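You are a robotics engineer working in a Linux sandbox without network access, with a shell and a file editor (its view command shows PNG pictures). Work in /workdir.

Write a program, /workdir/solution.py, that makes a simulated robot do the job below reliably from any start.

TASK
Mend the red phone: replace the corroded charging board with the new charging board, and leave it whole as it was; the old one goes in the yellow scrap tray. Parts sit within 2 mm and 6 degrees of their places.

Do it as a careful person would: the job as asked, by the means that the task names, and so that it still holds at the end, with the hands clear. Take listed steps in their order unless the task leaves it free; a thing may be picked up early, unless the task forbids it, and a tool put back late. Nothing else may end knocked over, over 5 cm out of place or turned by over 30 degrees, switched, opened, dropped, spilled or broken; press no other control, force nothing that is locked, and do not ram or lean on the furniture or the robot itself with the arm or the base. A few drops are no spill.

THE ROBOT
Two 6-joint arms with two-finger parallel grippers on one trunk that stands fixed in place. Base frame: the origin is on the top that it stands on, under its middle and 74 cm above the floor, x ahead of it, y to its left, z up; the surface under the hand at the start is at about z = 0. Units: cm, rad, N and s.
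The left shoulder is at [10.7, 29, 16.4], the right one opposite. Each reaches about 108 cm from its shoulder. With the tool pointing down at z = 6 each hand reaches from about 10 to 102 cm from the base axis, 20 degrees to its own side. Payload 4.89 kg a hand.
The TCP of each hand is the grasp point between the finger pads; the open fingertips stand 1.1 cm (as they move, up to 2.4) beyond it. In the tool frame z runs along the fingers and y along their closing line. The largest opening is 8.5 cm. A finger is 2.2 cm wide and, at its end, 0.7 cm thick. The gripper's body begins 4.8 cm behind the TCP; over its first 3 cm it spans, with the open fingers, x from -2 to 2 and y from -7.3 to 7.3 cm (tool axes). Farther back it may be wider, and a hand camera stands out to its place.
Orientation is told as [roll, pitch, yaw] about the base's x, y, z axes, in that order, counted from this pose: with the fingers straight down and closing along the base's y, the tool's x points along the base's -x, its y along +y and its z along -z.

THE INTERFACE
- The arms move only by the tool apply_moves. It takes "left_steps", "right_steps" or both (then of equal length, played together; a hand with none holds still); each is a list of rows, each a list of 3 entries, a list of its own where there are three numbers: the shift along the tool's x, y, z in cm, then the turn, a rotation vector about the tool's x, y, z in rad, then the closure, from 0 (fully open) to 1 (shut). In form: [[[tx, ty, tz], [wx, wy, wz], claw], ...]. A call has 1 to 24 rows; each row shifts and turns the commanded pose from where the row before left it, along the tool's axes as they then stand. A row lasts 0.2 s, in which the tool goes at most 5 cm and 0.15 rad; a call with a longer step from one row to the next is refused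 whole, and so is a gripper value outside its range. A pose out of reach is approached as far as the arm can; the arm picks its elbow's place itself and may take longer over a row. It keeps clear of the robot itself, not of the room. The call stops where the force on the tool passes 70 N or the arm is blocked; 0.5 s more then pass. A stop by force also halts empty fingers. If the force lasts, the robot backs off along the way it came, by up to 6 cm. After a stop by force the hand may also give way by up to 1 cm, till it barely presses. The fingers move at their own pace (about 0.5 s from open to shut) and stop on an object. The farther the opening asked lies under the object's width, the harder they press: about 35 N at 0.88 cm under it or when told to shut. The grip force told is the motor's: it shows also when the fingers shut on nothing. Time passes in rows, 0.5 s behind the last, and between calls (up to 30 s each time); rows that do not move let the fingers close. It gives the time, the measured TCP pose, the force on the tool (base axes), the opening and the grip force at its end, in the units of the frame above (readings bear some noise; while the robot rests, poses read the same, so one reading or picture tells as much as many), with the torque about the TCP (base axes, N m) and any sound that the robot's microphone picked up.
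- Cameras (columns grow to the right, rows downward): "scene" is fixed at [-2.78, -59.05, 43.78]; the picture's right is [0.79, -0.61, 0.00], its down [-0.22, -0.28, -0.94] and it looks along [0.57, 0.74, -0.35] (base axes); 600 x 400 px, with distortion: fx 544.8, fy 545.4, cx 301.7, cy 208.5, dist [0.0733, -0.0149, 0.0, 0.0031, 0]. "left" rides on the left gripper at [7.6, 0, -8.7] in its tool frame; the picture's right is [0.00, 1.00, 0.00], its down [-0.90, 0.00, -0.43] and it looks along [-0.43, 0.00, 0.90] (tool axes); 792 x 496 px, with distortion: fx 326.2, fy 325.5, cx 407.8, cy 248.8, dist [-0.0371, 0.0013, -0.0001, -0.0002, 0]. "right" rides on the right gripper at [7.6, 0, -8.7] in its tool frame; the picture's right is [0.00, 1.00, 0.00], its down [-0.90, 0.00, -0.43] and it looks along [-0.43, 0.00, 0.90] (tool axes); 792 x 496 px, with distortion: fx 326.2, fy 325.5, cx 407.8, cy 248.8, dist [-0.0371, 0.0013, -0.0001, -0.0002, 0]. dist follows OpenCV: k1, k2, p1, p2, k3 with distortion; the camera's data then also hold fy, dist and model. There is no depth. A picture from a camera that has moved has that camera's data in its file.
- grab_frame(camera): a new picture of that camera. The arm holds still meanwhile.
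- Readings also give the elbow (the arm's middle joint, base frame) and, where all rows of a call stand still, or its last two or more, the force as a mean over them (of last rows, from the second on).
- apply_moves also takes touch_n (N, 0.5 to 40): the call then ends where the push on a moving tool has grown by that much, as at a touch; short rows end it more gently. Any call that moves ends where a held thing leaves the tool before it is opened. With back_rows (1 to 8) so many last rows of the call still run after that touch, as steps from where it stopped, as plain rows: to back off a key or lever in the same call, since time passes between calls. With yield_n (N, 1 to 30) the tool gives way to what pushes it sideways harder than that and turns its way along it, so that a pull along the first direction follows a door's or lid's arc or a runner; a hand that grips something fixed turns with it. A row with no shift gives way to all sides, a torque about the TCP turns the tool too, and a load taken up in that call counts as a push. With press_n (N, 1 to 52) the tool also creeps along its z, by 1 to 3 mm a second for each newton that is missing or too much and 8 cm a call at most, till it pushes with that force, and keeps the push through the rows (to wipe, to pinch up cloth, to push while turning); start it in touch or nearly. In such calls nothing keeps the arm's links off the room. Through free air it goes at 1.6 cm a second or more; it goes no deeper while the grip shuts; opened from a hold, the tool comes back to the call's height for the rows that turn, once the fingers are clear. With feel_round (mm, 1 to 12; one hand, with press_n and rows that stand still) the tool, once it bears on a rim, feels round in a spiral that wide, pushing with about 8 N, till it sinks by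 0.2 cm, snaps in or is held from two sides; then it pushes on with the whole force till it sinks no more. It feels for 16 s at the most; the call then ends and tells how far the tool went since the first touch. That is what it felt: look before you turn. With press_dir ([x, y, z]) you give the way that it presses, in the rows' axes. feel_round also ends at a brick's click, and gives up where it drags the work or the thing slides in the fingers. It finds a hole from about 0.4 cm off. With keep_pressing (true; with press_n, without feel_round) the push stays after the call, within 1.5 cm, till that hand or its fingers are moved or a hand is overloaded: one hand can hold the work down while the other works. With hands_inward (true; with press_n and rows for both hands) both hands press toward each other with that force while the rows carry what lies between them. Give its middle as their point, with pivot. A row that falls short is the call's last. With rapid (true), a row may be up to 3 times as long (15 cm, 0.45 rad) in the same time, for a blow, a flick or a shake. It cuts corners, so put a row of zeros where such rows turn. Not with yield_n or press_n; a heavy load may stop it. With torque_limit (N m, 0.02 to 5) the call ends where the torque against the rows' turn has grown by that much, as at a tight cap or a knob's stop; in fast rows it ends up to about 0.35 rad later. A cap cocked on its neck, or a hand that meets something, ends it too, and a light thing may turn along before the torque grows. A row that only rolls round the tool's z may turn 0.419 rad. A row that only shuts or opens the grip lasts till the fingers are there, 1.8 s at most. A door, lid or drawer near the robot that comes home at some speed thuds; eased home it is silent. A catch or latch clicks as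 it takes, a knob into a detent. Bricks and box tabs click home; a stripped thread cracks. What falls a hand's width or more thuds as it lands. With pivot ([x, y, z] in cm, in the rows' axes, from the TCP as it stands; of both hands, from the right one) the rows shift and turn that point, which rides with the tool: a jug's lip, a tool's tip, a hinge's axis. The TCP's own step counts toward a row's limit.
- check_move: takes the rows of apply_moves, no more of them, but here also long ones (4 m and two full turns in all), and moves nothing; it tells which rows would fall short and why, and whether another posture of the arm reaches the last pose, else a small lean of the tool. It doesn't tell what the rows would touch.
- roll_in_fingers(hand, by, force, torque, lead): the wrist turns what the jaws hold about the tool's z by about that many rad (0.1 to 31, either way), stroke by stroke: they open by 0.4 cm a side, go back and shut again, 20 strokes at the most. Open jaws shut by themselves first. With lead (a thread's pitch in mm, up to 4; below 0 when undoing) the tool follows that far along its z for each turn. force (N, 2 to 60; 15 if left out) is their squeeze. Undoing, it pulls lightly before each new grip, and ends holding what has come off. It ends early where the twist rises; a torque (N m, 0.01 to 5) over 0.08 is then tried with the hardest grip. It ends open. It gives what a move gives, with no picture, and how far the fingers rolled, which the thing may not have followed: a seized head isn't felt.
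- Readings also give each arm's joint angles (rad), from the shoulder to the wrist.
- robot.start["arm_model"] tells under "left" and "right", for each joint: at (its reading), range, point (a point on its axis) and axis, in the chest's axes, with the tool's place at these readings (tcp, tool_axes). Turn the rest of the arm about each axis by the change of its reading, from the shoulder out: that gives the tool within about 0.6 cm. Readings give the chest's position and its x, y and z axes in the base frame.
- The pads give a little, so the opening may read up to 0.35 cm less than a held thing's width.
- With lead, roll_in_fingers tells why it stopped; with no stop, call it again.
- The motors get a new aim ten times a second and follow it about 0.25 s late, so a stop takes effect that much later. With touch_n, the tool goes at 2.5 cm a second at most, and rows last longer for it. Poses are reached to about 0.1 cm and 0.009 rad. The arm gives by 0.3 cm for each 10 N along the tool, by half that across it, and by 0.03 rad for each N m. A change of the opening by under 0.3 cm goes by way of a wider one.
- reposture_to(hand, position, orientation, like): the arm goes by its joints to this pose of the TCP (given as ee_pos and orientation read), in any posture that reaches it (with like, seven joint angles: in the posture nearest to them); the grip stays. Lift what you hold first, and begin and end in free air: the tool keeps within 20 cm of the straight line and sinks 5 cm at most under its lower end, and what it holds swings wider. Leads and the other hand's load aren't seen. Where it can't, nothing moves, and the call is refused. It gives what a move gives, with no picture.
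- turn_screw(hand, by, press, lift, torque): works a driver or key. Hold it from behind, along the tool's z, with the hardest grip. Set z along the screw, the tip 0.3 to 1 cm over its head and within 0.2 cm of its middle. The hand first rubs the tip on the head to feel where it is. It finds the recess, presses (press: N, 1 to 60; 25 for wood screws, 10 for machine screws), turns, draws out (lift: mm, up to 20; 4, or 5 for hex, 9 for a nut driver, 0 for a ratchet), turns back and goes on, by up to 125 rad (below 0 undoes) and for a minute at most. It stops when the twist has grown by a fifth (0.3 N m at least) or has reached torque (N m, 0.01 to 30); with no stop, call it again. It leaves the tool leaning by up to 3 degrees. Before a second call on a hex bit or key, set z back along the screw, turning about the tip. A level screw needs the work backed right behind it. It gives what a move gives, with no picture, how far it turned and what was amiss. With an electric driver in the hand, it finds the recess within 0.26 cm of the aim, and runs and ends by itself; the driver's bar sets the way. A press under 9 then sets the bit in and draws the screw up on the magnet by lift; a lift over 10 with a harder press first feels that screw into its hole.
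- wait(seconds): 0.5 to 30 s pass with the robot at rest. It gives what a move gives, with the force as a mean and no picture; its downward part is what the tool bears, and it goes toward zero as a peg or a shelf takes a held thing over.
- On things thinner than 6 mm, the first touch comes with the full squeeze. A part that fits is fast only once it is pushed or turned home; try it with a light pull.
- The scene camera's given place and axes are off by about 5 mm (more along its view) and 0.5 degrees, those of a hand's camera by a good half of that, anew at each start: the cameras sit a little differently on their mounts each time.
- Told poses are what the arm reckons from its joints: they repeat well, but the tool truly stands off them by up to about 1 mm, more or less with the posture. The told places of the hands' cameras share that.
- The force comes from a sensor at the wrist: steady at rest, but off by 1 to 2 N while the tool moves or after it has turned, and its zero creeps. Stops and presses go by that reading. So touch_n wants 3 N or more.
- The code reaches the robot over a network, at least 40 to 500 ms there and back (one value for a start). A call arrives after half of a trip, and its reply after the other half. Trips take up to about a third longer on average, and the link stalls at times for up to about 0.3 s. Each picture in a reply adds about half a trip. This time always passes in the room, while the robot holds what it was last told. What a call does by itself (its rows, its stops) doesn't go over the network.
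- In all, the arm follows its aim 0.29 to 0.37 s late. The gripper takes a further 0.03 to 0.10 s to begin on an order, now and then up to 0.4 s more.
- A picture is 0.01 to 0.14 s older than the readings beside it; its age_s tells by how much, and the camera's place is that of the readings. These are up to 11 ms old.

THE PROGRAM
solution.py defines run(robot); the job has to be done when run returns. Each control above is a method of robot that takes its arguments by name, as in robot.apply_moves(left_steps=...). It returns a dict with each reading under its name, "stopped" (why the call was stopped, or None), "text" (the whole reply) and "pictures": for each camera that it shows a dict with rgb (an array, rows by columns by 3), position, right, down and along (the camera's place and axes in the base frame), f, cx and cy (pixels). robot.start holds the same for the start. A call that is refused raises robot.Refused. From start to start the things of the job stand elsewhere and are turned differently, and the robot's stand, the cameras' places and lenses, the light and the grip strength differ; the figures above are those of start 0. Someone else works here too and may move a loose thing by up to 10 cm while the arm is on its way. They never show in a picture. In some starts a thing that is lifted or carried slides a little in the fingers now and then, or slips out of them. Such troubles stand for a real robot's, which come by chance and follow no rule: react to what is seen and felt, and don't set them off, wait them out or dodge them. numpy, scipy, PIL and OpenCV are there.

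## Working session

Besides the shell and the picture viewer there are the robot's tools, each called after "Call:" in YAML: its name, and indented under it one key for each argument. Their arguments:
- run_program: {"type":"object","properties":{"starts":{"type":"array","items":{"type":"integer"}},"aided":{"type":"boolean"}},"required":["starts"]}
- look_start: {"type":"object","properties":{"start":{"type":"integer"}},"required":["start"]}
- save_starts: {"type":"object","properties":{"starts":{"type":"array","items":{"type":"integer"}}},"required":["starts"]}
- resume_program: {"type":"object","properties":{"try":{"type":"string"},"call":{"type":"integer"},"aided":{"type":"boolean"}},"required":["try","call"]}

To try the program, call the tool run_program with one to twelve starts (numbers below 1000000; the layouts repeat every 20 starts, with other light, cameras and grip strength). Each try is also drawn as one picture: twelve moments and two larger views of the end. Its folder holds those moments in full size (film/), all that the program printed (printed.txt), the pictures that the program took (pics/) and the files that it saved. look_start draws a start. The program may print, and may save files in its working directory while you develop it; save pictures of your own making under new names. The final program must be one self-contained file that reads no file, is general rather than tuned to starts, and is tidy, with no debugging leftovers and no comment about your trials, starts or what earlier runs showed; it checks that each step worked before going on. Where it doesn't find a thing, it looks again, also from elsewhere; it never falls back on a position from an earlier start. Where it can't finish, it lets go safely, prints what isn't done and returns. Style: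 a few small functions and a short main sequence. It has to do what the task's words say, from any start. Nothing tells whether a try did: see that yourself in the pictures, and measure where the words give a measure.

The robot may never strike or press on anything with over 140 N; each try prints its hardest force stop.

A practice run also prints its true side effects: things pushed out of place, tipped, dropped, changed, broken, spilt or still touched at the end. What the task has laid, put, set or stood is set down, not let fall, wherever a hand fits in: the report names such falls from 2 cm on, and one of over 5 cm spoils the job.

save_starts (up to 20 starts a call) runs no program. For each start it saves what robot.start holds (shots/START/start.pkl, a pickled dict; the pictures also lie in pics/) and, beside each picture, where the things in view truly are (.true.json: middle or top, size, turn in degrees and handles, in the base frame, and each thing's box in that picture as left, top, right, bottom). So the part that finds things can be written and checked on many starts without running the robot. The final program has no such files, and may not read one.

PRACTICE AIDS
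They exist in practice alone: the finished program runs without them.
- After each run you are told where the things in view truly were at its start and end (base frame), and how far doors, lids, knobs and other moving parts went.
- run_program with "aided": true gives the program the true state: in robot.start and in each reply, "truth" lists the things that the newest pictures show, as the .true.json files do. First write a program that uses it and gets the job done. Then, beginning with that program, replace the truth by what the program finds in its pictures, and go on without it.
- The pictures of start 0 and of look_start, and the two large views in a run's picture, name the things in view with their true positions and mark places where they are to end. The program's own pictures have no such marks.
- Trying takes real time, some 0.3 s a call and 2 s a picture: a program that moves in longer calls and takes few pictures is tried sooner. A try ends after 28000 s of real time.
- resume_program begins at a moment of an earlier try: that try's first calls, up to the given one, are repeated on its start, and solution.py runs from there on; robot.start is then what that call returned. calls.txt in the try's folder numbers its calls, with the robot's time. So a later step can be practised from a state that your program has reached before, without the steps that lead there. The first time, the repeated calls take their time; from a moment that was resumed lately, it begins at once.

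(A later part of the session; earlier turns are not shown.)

```bash
cd /workdir && cut -c1-230 runs/011_start2/printed.txt | head -150
```

```text
  #1 1.4  n=2 [52.92, 45.51, 41.94] [0.0, -0.002, 0.0] F [0.4, 0.1, -0.3] gap 8.5 0.0  
  #2 3.4  n=5 [36.05, 59.97, 45.08] [-0.002, -0.005, 0.0] F [-0.2, 0.1, 0.3] gap 8.5 0.0  
  #3 4.7  n=1 [55.74, -6.66, 34.01] [0.0, 0.0, 0.0] F [0.6, -0.3, -0.4] gap 8.5 0.2  
== find_phone back shell t=4.7
  #4 7.0 find_phone/locate/look_at/go n=6 [40.77, 4.98, 16.12] [-0.001, 0.0, 0.0] F [0.6, 0.0, -0.4] gap 8.5 0.0  
 FIT v1 back shell find_phone/locate (array([38.996, 18.406,  3.935, -0.005,  0.001,  0.001]), [0.8], 'hand', array([-13.432,  -1.796, -12.195,  -0.005,   0.   ,   1.572])) ('TRUE', [38.8, 18.5, 3.9], -90.0, 0, [2.5, 5.4]) 0.4s
  #6 10.8 find_phone/locate/look_at/go n=4 [36.96, 18.37, 13.52] [-0.003, 0.0, 0.0] F [0.2, 0.7, -0.7] gap 8.5 0.2  
  #8 12.9 find_phone/locate/look_at/go n=2 [45.54, 18.38, 13.49] [0.0, 0.002, 0.0] F [0.1, 0.5, -0.7] gap 8.5 0.0  
 FIT v3 back shell find_phone/locate (array([39.06 , 18.46 ,  3.968,  0.003,  0.001,  0.001]), [0.84, 0.83], 'hand', array([-0.083, -6.489, -9.522,  0.003,  0.001,  1.572])) ('TRUE', [38.8, 18.5, 3.9], -90.0, 0, [2.5, 5.4]) 0.5s
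  #10 16.0 find_phone/go n=3 [39.1, 18.45, 10.11] [0.002, 0.0, 0.071] F [0.8, 0.0, -0.7] gap 8.5 0.1  
  #12 20.1 find_phone/go n=12 [39.01, 19.48, 11.16] [-0.005, -0.302, 1.576] F [-1.1, -2.3, -1.5] gap 8.5 0.1  
  #14 23.3 find_phone/go n=8 [39.06, 19.45, 10.22] [0.003, -0.005, 2.475] F [-0.6, -1.6, -1.4] gap 8.5 0.0  
  #16 26.4 find_phone/go n=7 [39.1, 20.4, 9.12] [-0.007, 0.002, 1.569] F [0.3, -1.8, -1.0] gap 8.5 0.2  
MOUNT [-0.041 -0.182 -0.266 -0.004  0.004  0.001] phone [38.861 18.51   4.126  0.     0.     0.001]
== take_out back shell t=26.4
  #18 29.6 take_out/free_spot/look_at/go n=6 [38.85, 26.39, 31.97] [0.003, 0.0, 1.569] F [0.4, -1.4, -1.5] gap 8.5 0.0  
  #20 32.7 take_out/pick/go n=7 [38.86, 18.9, 8.67] [0.005, -0.002, 1.569] F [0.4, -1.1, -1.2] gap 2.69 0.0  
 FIT v9 back shell take_out/pick/seen_at (array([38.863, 18.512,  4.106,  0.001, -0.   ,  0.002]), [0.74], 'hand', array([-0.098, -0.386, -4.532,  0.002, -0.005,  0.003])) ('TRUE', [38.8, 18.5, 3.9], -90.0, 0, [2.5, 5.4]) 0.1s
  #22 34.8 take_out/pick/settle/go n=2 [38.87, 18.91, 6.99] [-0.004, -0.002, 1.58] F [0.2, -1.4, -0.8] gap 2.69 0.1  
  #23 36.1 take_out/pick/settle n=1 [38.87, 18.91, 6.95] [-0.003, -0.002, 1.569] F [0.3, -0.9, -1.2] gap 2.69 0.0  
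  #24 38.1 take_out/pick/feel_down n=5 [38.88, 18.95, 6.49] [-0.003, -0.002, 1.569] F [-1.5, -0.4, 1.6] gap 2.69 0.3  
  #25 39.4 take_out/pick n=1 [38.88, 18.84, 6.58] [0.007, 0.007, 1.579] F [-1.2, 0.1, -0.1] gap 2.69 0.0  
 FIT v10 back shell take_out/pick/seen_at (array([38.831, 18.496,  4.106,  0.001, -0.002,  0.004]), [0.77], 'hand', array([-0.134, -0.306, -2.459,  0.011, -0.007, -0.004])) ('TRUE', [38.8, 18.5, 3.9], -90.0, 0, [2.5, 5.4]) 0.1s
  #27 41.9 take_out/pick/fingers n=3 [38.81, 18.85, 6.64] [0.009, 0.005, 1.578] F [-3.9, -0.5, 0.4] gap 1.99 41.1  
  #28 44.0 take_out/pick/rise/go n=5 [38.9, 18.86, 8.65] [0.007, 0.005, 1.578] F [-0.3, -0.6, -0.8] gap 1.99 41.3 pop 
  #29 46.5 take_out/set_down/carry/go n=7 [38.75, 39.55, 8.72] [0.007, 0.007, 1.577] F [-0.5, -0.9, -0.1] gap 1.99 40.7  
  #30 48.9 take_out/set_down n=7 [38.88, 39.53, 5.59] [0.007, 0.007, 1.577] F [0.6, 0.4, -1.0] gap 1.99 41.1  
  #31 51.8 take_out/set_down/feel_down n=10 [38.88, 39.57, 4.99] [0.014, 0.005, 1.571] F [-0.2, 0.1, 1.5] gap 1.99 40.6  row 10 (right hand): the force on the tool changed by as much as
  #32 53.2 take_out/set_down/release/fingers n=1 [38.88, 39.56, 4.98] [0.014, 0.005, 1.569] F [0.0, -0.5, 0.3] gap 2.76 0.1  
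  #33 54.8 take_out/set_down/release/rise/go n=3 [38.89, 39.54, 8.35] [0.014, 0.005, 1.569] F [-0.2, 0.0, -0.3] gap 2.76 0.1  
== take_out coil t=54.8
  #34 57.1 take_out/free_spot/look_at/go n=6 [38.86, 26.67, 31.92] [0.003, -0.005, 1.578] F [-0.5, -0.1, 0.3] gap 8.5 0.1  
  #36 60.4 take_out/pick/go n=8 [38.85, 18.94, 6.83] [-0.005, -0.002, 1.571] F [-0.7, 0.3, 0.4] gap 6.44 0.1  
 FIT v12 coil take_out/pick/seen_at (array([38.849, 18.909,  3.752,  0.001, -0.   ,  0.002]), [0.78], 'hand', array([-0.107,  0.019, -3.008,  0.003,  0.005,  0.003])) ('TRUE', [38.8, 18.9, 3.3], -90.0, 0, [2.8, 3.8]) 0.1s
  #38 62.4 take_out/pick/settle/go n=1 [38.86, 18.84, 5.77] [0.004, 0.007, 1.571] F [-1.3, 1.0, 0.6] gap 6.44 0.2  
  #39 63.7 take_out/pick/settle n=1 [38.86, 18.94, 5.82] [0.002, -0.003, 1.571] F [-0.5, 0.9, 0.6] gap 6.44 0.0  
  #40 65.0 take_out/pick/settle n=1 [38.85, 18.83, 5.89] [0.002, -0.003, 1.571] F [-0.4, 0.4, 0.7] gap 6.44 0.0  
  #41 66.2 take_out/pick/settle n=1 [38.84, 18.86, 5.86] [0.002, -0.003, 1.571] F [-0.9, 0.2, 1.1] gap 6.44 0.1  
  #42 67.5 take_out/pick/settle n=1 [38.84, 18.96, 5.86] [-0.007, 0.005, 1.571] F [-0.6, -0.2, 0.6] gap 6.44 0.0  
  #43 68.7 take_out/pick/settle n=1 [38.84, 18.96, 5.88] [0.0, -0.001, 1.578] F [-0.4, 0.1, 0.1] gap 6.44 0.1  
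  #44 72.4 take_out/pick/feel_down n=13 [38.85, 18.91, 4.59] [-0.002, 0.0, 1.567] F [-0.3, -0.9, 0.2] gap 6.44 0.0  
  #45 73.7 take_out/pick n=1 [38.88, 18.92, 4.88] [-0.002, 0.0, 1.578] F [-0.4, 0.1, -0.4] gap 6.44 0.0  
 FIT v13 coil take_out/pick/seen_at (array([38.858, 18.93 ,  3.746,  0.001, -0.   ,  0.004]), [0.76], 'hand', array([-0.105,  0.022, -1.109,  0.004,  0.001, -0.001])) ('TRUE', [38.8, 18.9, 3.3], -90.0, 0, [2.8, 3.8]) 0.2s
  #47 76.6 take_out/pick/fingers n=3 [38.8, 18.94, 4.91] [0.002, 0.0, 1.576] F [-3.1, -0.9, 0.5] gap 5.71 41.4  
  #48 78.5 take_out/pick/rise/go n=4 [38.88, 18.94, 6.6] [0.0, 0.0, 1.578] F [0.3, -0.1, -0.5] gap 5.71 41.7 pop 
  #49 80.9 take_out/set_down/carry/go n=7 [47.76, 34.55, 6.59] [0.003, 0.0, 1.571] F [0.5, -0.7, -0.3] gap 5.71 42.0  
  #50 83.4 take_out/set_down n=7 [47.86, 34.58, 3.48] [0.003, -0.002, 1.571] F [-0.2, 0.3, 0.1] gap 5.71 41.9  
  #51 86.3 take_out/set_down/feel_down n=10 [47.88, 34.63, 2.91] [0.003, 0.007, 1.571] F [-0.1, -0.6, 0.3] gap 5.71 41.3  row 10 (right hand): the force on the tool changed by as much as
  #52 87.8 take_out/set_down/release/fingers n=1 [47.88, 34.63, 2.91] [0.003, 0.007, 1.571] F [-0.3, -0.2, -0.4] gap 6.44 0.0  
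  #53 89.9 take_out/set_down/release/rise/go n=5 [47.84, 34.59, 7.72] [0.003, 0.007, 1.571] F [0.0, 0.2, 0.2] gap 6.44 0.0  
== take_out connector cover t=89.9
  #54 91.1 rise/go n=1 [47.83, 34.61, 7.8] [0.003, 0.007, 1.571] F [-0.2, 0.3, -0.1] gap 6.44 0.1  
  #55 93.6 take_out/free_spot/look_at/go n=7 [38.91, 21.63, 31.93] [0.0, 0.0, 1.571] F [0.7, 0.3, 0.4] gap 8.5 0.1  
  #57 97.0 take_out/pick/go n=8 [38.85, 14.08, 7.26] [0.001, -0.007, 1.571] F [0.3, 0.6, -0.2] gap 5.11 0.1  
 FIT v15 connector cover take_out/pick/seen_at (array([38.862, 13.786,  3.864,  0.   ,  0.   ,  0.003]), [0.92], 'hand', array([-0.08 , -0.268, -3.361, -0.002,  0.   ,  0.004])) ('TRUE', [38.8, 13.8, 3.6], -90.0, 0, [3.2, 3.9]) 0.
  #59 99.0 take_out/pick/settle/go n=1 [38.86, 14.0, 6.26] [0.002, 0.003, 1.58] F [0.1, -0.1, -0.6] gap 5.11 0.1  
  #60 100.2 take_out/pick/settle n=1 [38.86, 14.01, 6.27] [0.002, 0.003, 1.571] F [0.1, 0.1, -0.1] gap 5.11 0.0  
  #61 103.5 take_out/pick/feel_down n=11 [38.88, 13.99, 5.26] [0.0, 0.003, 1.571] F [0.3, 0.6, 1.4] gap 5.11 0.1  row 11 (right hand): the force on the tool changed by as much as
  #62 104.7 take_out/pick n=1 [38.87, 13.98, 5.41] [0.0, -0.007, 1.579] F [-0.2, 0.0, 0.5] gap 5.11 0.0  
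 FIT v16 connector cover take_out/pick/seen_at (array([38.853, 13.804,  3.855,  0.001, -0.   ,  0.003]), [0.9], 'hand', array([-0.083, -0.169, -1.532, -0.001,  0.   , -0.005])) ('TRUE', [38.8, 13.8, 3.6], -90.0, 0, [3.2, 3.9]) 0.1
  #64 107.3 take_out/pick/fingers n=3 [38.82, 13.97, 5.43] [0.0, -0.005, 1.579] F [-0.7, 0.6, 0.7] gap 4.41 41.7  
  #65 108.9 take_out/pick/rise/go n=3 [38.79, 13.99, 6.71] [-0.007, -0.005, 1.58] F [-0.4, 0.1, -0.1] gap 4.41 42.1 pop 
  #66 110.8 take_out/set_down/carry/go n=4 [29.2, 13.6, 6.75] [0.002, -0.006, 1.571] F [0.2, -0.3, 0.3] gap 4.41 42.0  
  #67 113.2 take_out/set_down n=7 [29.15, 13.61, 3.71] [0.003, -0.005, 1.579] F [-0.5, 0.2, -0.3] gap 4.41 41.7  
  #68 116.1 take_out/set_down/feel_down n=11 [29.11, 13.6, 2.99] [0.0, -0.003, 1.579] F [0.2, 0.3, -0.2] gap 4.41 41.4  row 10 (right hand): the force on the tool changed by as much as
  #69 117.6 take_out/set_down/release/fingers n=1 [29.12, 13.6, 2.99] [0.0, -0.003, 1.579] F [0.5, -0.1, -0.5] gap 5.11 0.1  
  #70 119.7 take_out/set_down/release/rise/go n=5 [29.13, 13.61, 8.04] [0.002, -0.003, 1.579] F [0.3, -0.2, -0.5] gap 5.11 0.1  
== take_out speaker t=119.7
  #71 122.7 take_out/free_spot/look_at/go n=8 [38.81, 32.51, 31.95] [-0.005, 0.005, 1.571] F [0.5, 0.3, 0.2] gap 8.5 0.1  
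  #73 126.0 take_out/pick/go n=8 [38.8, 24.6, 6.98] [-0.002, 0.0, 1.571] F [0.5, 0.7, 0.1] gap 6.33 0.0  
 FIT v18 speaker take_out/pick/seen_at (array([38.925, 24.603,  3.812,  0.   ,  0.   ,  0.006]), [0.82], 'hand', array([ 0.024,  0.006, -3.115,  0.005,  0.003,  0.007])) ('TRUE', [38.9, 24.6, 3.6], -90.0, 0, [3.2, 3.9]) 0.1s
  #75 128.0 take_out/pick/settle/go n=1 [38.9, 24.64, 5.95] [0.007, 0.0, 1.579] F [-0.5, 0.5, 0.8] gap 6.33 0.1  
  #76 129.2 take_out/pick/settle n=1 [38.91, 24.64, 5.94] [-0.002, 0.0, 1.58] F [0.0, 0.7, 0.0] gap 6.33 0.1  
  #77 130.5 take_out/pick/settle n=1 [38.9, 24.64, 5.93] [-0.002, 0.002, 1.571] F [0.0, 0.7, 0.4] gap 6.33 0.1  
  #78 132.0 take_out/pick/settle n=1 [39.03, 24.62, 5.94] [0.005, -0.007, 1.578] F [-0.3, -0.1, -0.3] gap 6.33 0.0  
  #79 133.2 take_out/pick/settle n=1 [38.87, 24.52, 5.9] [0.004, -0.005, 1.576] F [-0.1, -0.5, 0.0] gap 6.33 0.1  
  #80 134.4 take_out/pick/settle n=1 [38.88, 24.6, 5.92] [-0.005, 0.003, 1.576] F [-0.3, -0.3, 0.3] gap 6.33 0.0  
  #81 137.7 take_out/pick/feel_down n=11 [38.9, 24.56, 4.91] [0.004, 0.003, 1.576] F [0.8, 0.6, -0.6] gap 6.33 0.1  
  #82 139.0 take_out/pick n=1 [38.98, 24.65, 5.1] [0.003, -0.005, 1.576] F [1.2, -0.2, -0.1] gap 6.33 0.0  
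 FIT v19 speaker take_out/pick/seen_at (array([38.913, 24.594,  3.815,  0.   , -0.   ,  0.009]), [0.74], 'hand', array([-0.132, -0.033, -1.239, -0.001, -0.003,  0.004])) ('TRUE', [38.9, 24.6, 3.6], -90.0, 0, [3.2, 3.9]) 0.2s
  #84 141.9 take_out/pick/fingers n=3 [38.87, 24.66, 5.11] [0.002, -0.005, 1.576] F [-2.3, -0.3, -0.3] gap 5.6 41.2  
  #85 143.6 take_out/pick/rise/go n=3 [38.97, 24.64, 6.43] [0.0, -0.005, 1.576] F [0.2, 0.7, -0.6] gap 5.6 42.2 pop 
  #86 145.4 take_out/set_down/carry/go n=4 [28.49, 25.6, 6.44] [0.005, -0.006, 1.567] F [0.9, 0.5, -0.1] gap 5.6 42.2  
  #87 148.0 take_out/set_down n=7 [28.46, 25.6, 3.39] [-0.003, -0.004, 1.568] F [0.1, -0.1, 1.1] gap 5.6 42.3  
  #88 150.9 take_out/set_down/feel_down n=11 [28.47, 25.62, 2.79] [0.0, -0.003, 1.568] F [0.4, 0.2, 0.1] gap 5.6 42.3  row 10 (right hand): the force on the tool changed by as much as
  #89 152.8 take_out/set_down/release/fingers n=1 [28.47, 25.61, 2.79] [0.0, -0.003, 1.568] F [-0.5, 0.9, -0.2] gap 6.33 0.0  
  #90 154.9 take_out/set_down/release/rise/go n=5 [28.47, 25.6, 7.79] [0.0, -0.003, 1.568] F [-0.2, 1.1, -1.0] gap 6.33 0.0  
== take_out flex strip t=154.9
  #91 157.2 take_out/free_spot/look_at/go n=6 [38.95, 26.69, 31.97] [0.005, -0.002, 1.567] F [0.2, 0.1, -1.1] gap 8.5 0.0  
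  #93 160.5 take_out/pick/go n=8 [38.93, 23.61, 7.56] [0.002, 0.004, 1.576] F [0.7, -0.5, -0.3] gap 1.93 0.0  
 FIT v21 flex strip take_out/pick/seen_at (array([38.991, 18.823,  3.607,  0.   ,  0.   ,  0.005]), [0.92], 'hand', array([-0.045, -4.728, -3.951,  0.008,  0.   , -0.001])) ('TRUE', [38.9, 18.8, 3.3], -90.0, 0, [2.9, 3.7]) 0.1s
  #95 162.4 take_out/pick/settle/go n=1 [38.93, 23.59, 6.45] [-0.008, -0.003, 1.576] F [-0.7, -0.2, -1.0] gap 1.93 0.0  
  #96 163.7 take_out/pick/settle n=1 [38.94, 23.7, 6.3] [0.004, -0.002, 1.576] F [-0.6, -0.4, -0.5] gap 1.93 0.1  
  #97 165.0 take_out/pick/settle n=1 [38.95, 23.69, 6.32] [0.004, -0.002, 1.576] F [-0.8, -0.4, -0.2] gap 1.93 0.1  
  #98 168.1 take_out/pick/feel_down n=9 [39.01, 23.68, 5.68] [-0.005, -0.002, 1.576] F [0.6, 0.9, 0.5] gap 1.93 0.0  row 9 (right hand): the force on the tool changed by as much as 
  #99 169.3 take_out/pick n=1 [38.95, 23.72, 5.73] [0.002, 0.004, 1.576] F [0.8, 0.5, -0.7] gap 1.93 0.0  
 FIT v22 flex strip take_out/pick/seen_at (array([39.002, 18.812,  3.635,  0.   ,  0.   ,  0.005]), [0.94], 'hand', array([-0.095, -4.848, -2.124,  0.008,  0.   , -0.   ])) ('TRUE', [38.9, 18.8, 3.3], -90.0, 0, [2.9, 3.7]) 0.1s
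  #101 171.7 take_out/pick/fingers n=3 [38.92, 23.71, 5.75] [0.002, 0.003, 1.578] F [0.7, 0.3, -0.3] gap 1.29 36.9  
  #102 173.6 take_out/pick/rise/go n=4 [38.91, 23.68, 7.26] [0.002, 0.003, 1.576] F [0.1, 0.7, -1.0] gap 1.29 36.3 pop 
  #103 175.2 take_out/set_down/carry/go n=3 [47.47, 23.61, 7.42] [0.002, 0.003, 1.576] F [0.2, 0.7, -0.4] gap 1.29 36.5  
  #104 177.7 take_out/set_down n=7 [47.53, 23.69, 4.27] [0.002, 0.004, 1.567] F [1.1, -0.8, 0.6] gap 1.29 37.2  
  #105 180.6 take_out/set_down/feel_down n=10 [47.48, 23.72, 3.63] [0.002, 0.004, 1.576] F [-0.1, 0.3, -0.1] gap 1.29 37.4  row 10 (right hand): the force on the tool changed by as much as
  #106 182.0 take_out/set_down/release/fingers n=1 [47.48, 23.72, 3.63] [0.002, 0.004, 1.576] F [-0.4, 0.4, -0.6] gap 1.99 0.0  
  #107 183.9 take_out/set_down/release/rise/go n=4 [47.44, 23.73, 8.38] [0.002, 0.004, 1.576] F [-0.4, 0.3, -0.7] gap 1.99 0.1  
== scrap corroded board t=183.9
  #108 185.2 rise/go n=1 [47.44, 23.73, 8.39] [0.002, 0.004, 1.576] F [-0.3, 0.3, -0.8] gap 1.99 0.1  
  #109 187.5 scrap/locate/look_at/go n=6 [38.88, 1.6, 15.96] [0.0, -0.003, 1.578] F [-1.2, 0.6, -1.0] gap 8.47 0.0  
 FIT v23 scrap tray scrap/locate (array([45.346, -9.977,  3.182, -0.006, -0.024, -0.002]), [0.65], 'hand', array([  6.343, -11.509, -12.82 ,  -0.001,  -0.024,  -0.008])) ('TRUE', [43.8, -11.5, 1.9], -90.0, 0, [0.8, 3.0]) 0.2s
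  #111 190.6 scrap/locate/look_at/go n=4 [45.25, -11.34, 12.47] [0.002, -0.002, 1.578] F [-0.8, 0.6, -0.9] gap 8.47 0.1  
  #113 192.7 scrap/locate/look_at/go n=2 [45.4, -3.07, 12.43] [-0.007, 0.009, 1.569] F [-1.4, 0.2, -0.9] gap 8.47 0.0  
 FIT v25 scrap tray scrap/locate (array([ 43.904, -11.574,   2.905,  -0.006,  -0.022,   1.572]), [0.77, 0.71], 'hand', array([-1.629, -8.418, -9.534, -0.001, -0.029,  1.572])) ('TRUE', [43.8, -11.5, 1.9], -90.0, 0, [0.8, 3.0]) 0.4
  #115 196.7 scrap/pick/go n=9 [38.74, 24.61, 6.81] [0.005, 0.0, 1.578] F [-1.0, 0.6, -1.1] gap 5.88 0.1  
 FIT v26 corroded board scrap/pick/seen_at (array([38.95 , 24.605,  3.204,  0.001, -0.   ,  0.005]), [0.83], 'hand', array([ 0.115,  0.036, -3.605,  0.001, -0.005,  0.001])) ('TRUE', [38.9, 24.6, 3.0], -90.0, 0, [2.8, 3.2]) 0.1s
  #117 198.6 scrap/pick/settle/go n=1 [38.96, 24.58, 5.49] [-0.004, -0.003, 1.576] F [-0.4, 1.0, -0.1] gap 5.88 0.0  
  #118 201.5 scrap/pick/feel_down n=9 [38.99, 24.58, 4.71] [-0.002, -0.003, 1.576] F [0.3, -1.0, 3.2] gap 5.92 0.5  
  #119 202.8 scrap/pick n=1 [38.98, 24.58, 4.71] [0.0, -0.004, 1.576] F [0.0, -0.8, -0.4] gap 5.88 0.1  
 FIT v27 corroded board scrap/pick/seen_at (array([38.958, 24.619,  3.199,  0.002, -0.   ,  0.006]), [0.78], 'hand', array([-0.107,  0.053, -1.489,  0.002,  0.001,  0.002])) ('TRUE', [38.9, 24.6, 3.0], -90.0, 0, [2.8, 3.2]) 0.2s
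  #121 205.5 scrap/pick/fingers n=3 [38.96, 24.58, 4.84] [0.0, -0.002, 1.576] F [0.1, -0.7, 1.9] gap 5.21 43.5  
  #122 207.4 scrap/pick/rise/go n=4 [38.93, 24.57, 6.37] [0.0, -0.002, 1.576] F [-1.0, -0.7, -1.2] gap 5.21 43.3  
  #123 211.1 scrap/carry/go n=13 [43.81, -11.59, 6.52] [0.0, 0.002, -0.002] F [0.3, 0.4, -0.4] gap 5.21 43.8  
  #124 212.3 scrap/set_down/carry/go n=1 [43.87, -11.53, 6.54] [-0.002, 0.002, -0.002] F [-0.3, 0.3, -0.3] gap 5.21 43.7  
  #125 214.6 scrap/set_down n=6 [43.84, -11.66, 3.65] [0.007, -0.005, -0.002] F [0.3, 0.5, 0.3] gap 5.21 43.5  
  #126 217.1 scrap/set_down/feel_down n=10 [43.88, -11.56, 3.25] [-0.002, 0.003, -0.002] F [0.3, 0.2, 0.3] gap 5.21 43.9  row 8 (right hand): the force on the tool changed by as much as 
  #127 218.6 scrap/set_down/release/fingers n=1 [43.88, -11.56, 3.25] [-0.002, 0.004, 0.007] F [-0.4, -0.2, -0.7] gap 5.95 0.0  
  #128 220.4 scrap/set_down/release/rise/go n=4 [43.84, -11.59, 7.88] [-0.002, 0.004, 0.007] F [0.6, -0.7, -0.5] gap 5.95 0.0  
== put_in new board t=220.4
  #129 222.1 put_in/pick/locate/look_at/go n=3 [41.95, -1.37, 15.86] [-0.005, 0.0, 0.005] F [0.1, 0.0, 0.1] gap 8.5 0.0  
 FIT v28 new board put_in/pick/locate None ('TRUE', [27.8, -4.5, 1.7], -90.0, 0, [1.5, 1.9]) 0.2s
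  #131 225.8 put_in/pick/locate/look_at/go n=4 [39.08, -1.61, 29.92] [0.0, -0.003, 0.005] F [0.3, 0.1, -0.5] gap 8.5 0.1  
 FIT v29 new board put_in/pick/locate (array([27.986, -4.511,  2.178,  0.01 , -0.037,  0.006]), [0.56], 'hand', array([  2.85 , -11.211, -27.736,   0.011,  -0.035,   1.572])) ('TRUE', [27.8, -4.5, 1.7], -90.0, 0, [1.5, 1.9]) 0.2s
  #133 232.2 put_in/pick/locate/look_at/go n=6 [27.94, -4.38, 9.79] [0.005, 0.0, 0.005] F [0.0, 0.1, -0.4] gap 8.5 0.1  
  #135 234.2 put_in/pick/locate/look_at/go n=2 [34.96, -4.49, 9.7] [-0.002, 0.002, 0.007] F [-0.2, -0.2, 0.0] gap 8.5 0.0  
 FIT v31 new board put_in/pick/locate (array([27.886, -4.503,  1.87 , -0.007, -0.012,  0.002]), [0.76, 0.74], 'hand', array([-0.047, -7.104, -7.82 , -0.005, -0.012,  1.567])) ('TRUE', [27.8, -4.5, 1.7], -90.0, 0, [1.5, 1.9]) 0.5s
  #137 239.2 put_in/pick/go n=13 [27.89, -4.45, 6.71] [-0.005, 0.0, 1.571] F [-0.5, -1.0, -1.3] gap 5.92 0.1  
 FIT v32 new board put_in/pick/seen_at (array([27.877, -4.476,  1.902,  0.   , -0.   ,  0.005]), [0.78], 'hand', array([-0.14 , -0.01 , -4.781,  0.004,  0.005,  0.006])) ('TRUE', [27.8, -4.5, 1.7], -90.0, 0, [1.5, 1.9]) 0.1s
  #139 241.4 put_in/pick/settle/go n=2 [27.88, -4.48, 4.11] [0.003, 0.0, 1.578] F [-0.4, -0.8, -1.6] gap 5.92 0.0  
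  #140 244.1 put_in/pick/feel_down n=8 [27.87, -4.5, 3.39] [0.003, 0.0, 1.578] F [0.1, -0.4, 1.4] gap 5.92 0.0  row 8 (right hand): the force on the tool changed by as much as 
  #141 245.4 put_in/pick n=1 [27.87, -4.49, 3.6] [-0.003, 0.0, 1.571] F [-0.7, -0.4, 1.0] gap 5.92 0.0  
 FIT v33 new board put_in/pick/seen_at (array([27.851, -4.495,  1.902,  0.001, -0.   ,  0.004]), [0.69], 'hand', array([-0.119,  0.021, -1.673,  0.004,  0.002,  0.003])) ('TRUE', [27.8, -4.5, 1.7], -90.0, 0, [1.5, 1.9]) 0.1s
  #143 248.2 put_in/pick/fingers n=3 [27.85, -4.49, 3.6] [-0.002, 0.0, 1.571] F [-0.7, -0.5, 0.9] gap 5.21 44.9  
  #144 250.5 put_in/pick/rise/go n=6 [27.85, -4.5, 6.53] [-0.002, 0.0, 1.571] F [0.8, 0.1, 0.1] gap 5.21 44.6  
  #145 253.8 put_in/carry/go n=11 [38.82, 24.65, 6.59] [0.0, -0.002, 1.579] F [-0.3, -0.3, 0.2] gap 5.21 44.4  
 FIT v34 new board put_in/measure_hold (array([38.876, 24.701,  4.864,  0.024, -0.   ,  0.012]), [0.72], 'hand', array([-0.035,  0.056, -1.715,  0.025,  0.   ,  0.004])) ('TRUE', [38.8, 24.7, 4.7], -90.0, 0, [4.5, 4.9]) 0.6s
  #147 256.2 put_in/lower_into_seat/settle/go n=1 [39.01, 24.69, 6.23] [-0.007, 0.024, 1.58] F [0.6, -1.0, 0.6] gap 5.21 44.3  
  #148 257.5 put_in/lower_into_seat/settle n=1 [38.96, 24.7, 6.11] [0.002, 0.024, 1.571] F [0.7, -0.4, 0.9] gap 5.21 44.9  
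  #149 258.8 put_in/lower_into_seat/settle n=1 [38.98, 24.69, 6.12] [0.002, 0.024, 1.58] F [0.8, -0.5, 1.3] gap 5.21 44.4  
  #150 260.0 put_in/lower_into_seat/settle n=1 [38.98, 24.59, 6.09] [0.002, 0.024, 1.58] F [0.2, 0.2, 0.9] gap 5.21 45.1  
  #151 261.2 put_in/lower_into_seat/settle n=1 [38.96, 24.6, 6.09] [-0.007, 0.025, 1.571] F [0.6, 0.1, 0.4] gap 5.21 44.5  
  #152 262.5 put_in/lower_into_seat/settle n=1 [38.88, 24.56, 6.22] [0.002, 0.024, 1.579] F [0.7, -0.1, -0.2] gap 5.21 44.8  
  #153 266.6 put_in/lower_into_seat/feel_down n=16 [38.9, 24.71, 4.92] [-0.002, 0.024, 1.574] F [0.4, -0.4, 2.0] gap 5.21 44.6  row 16 (right hand): the force on the tool changed by as much as
```

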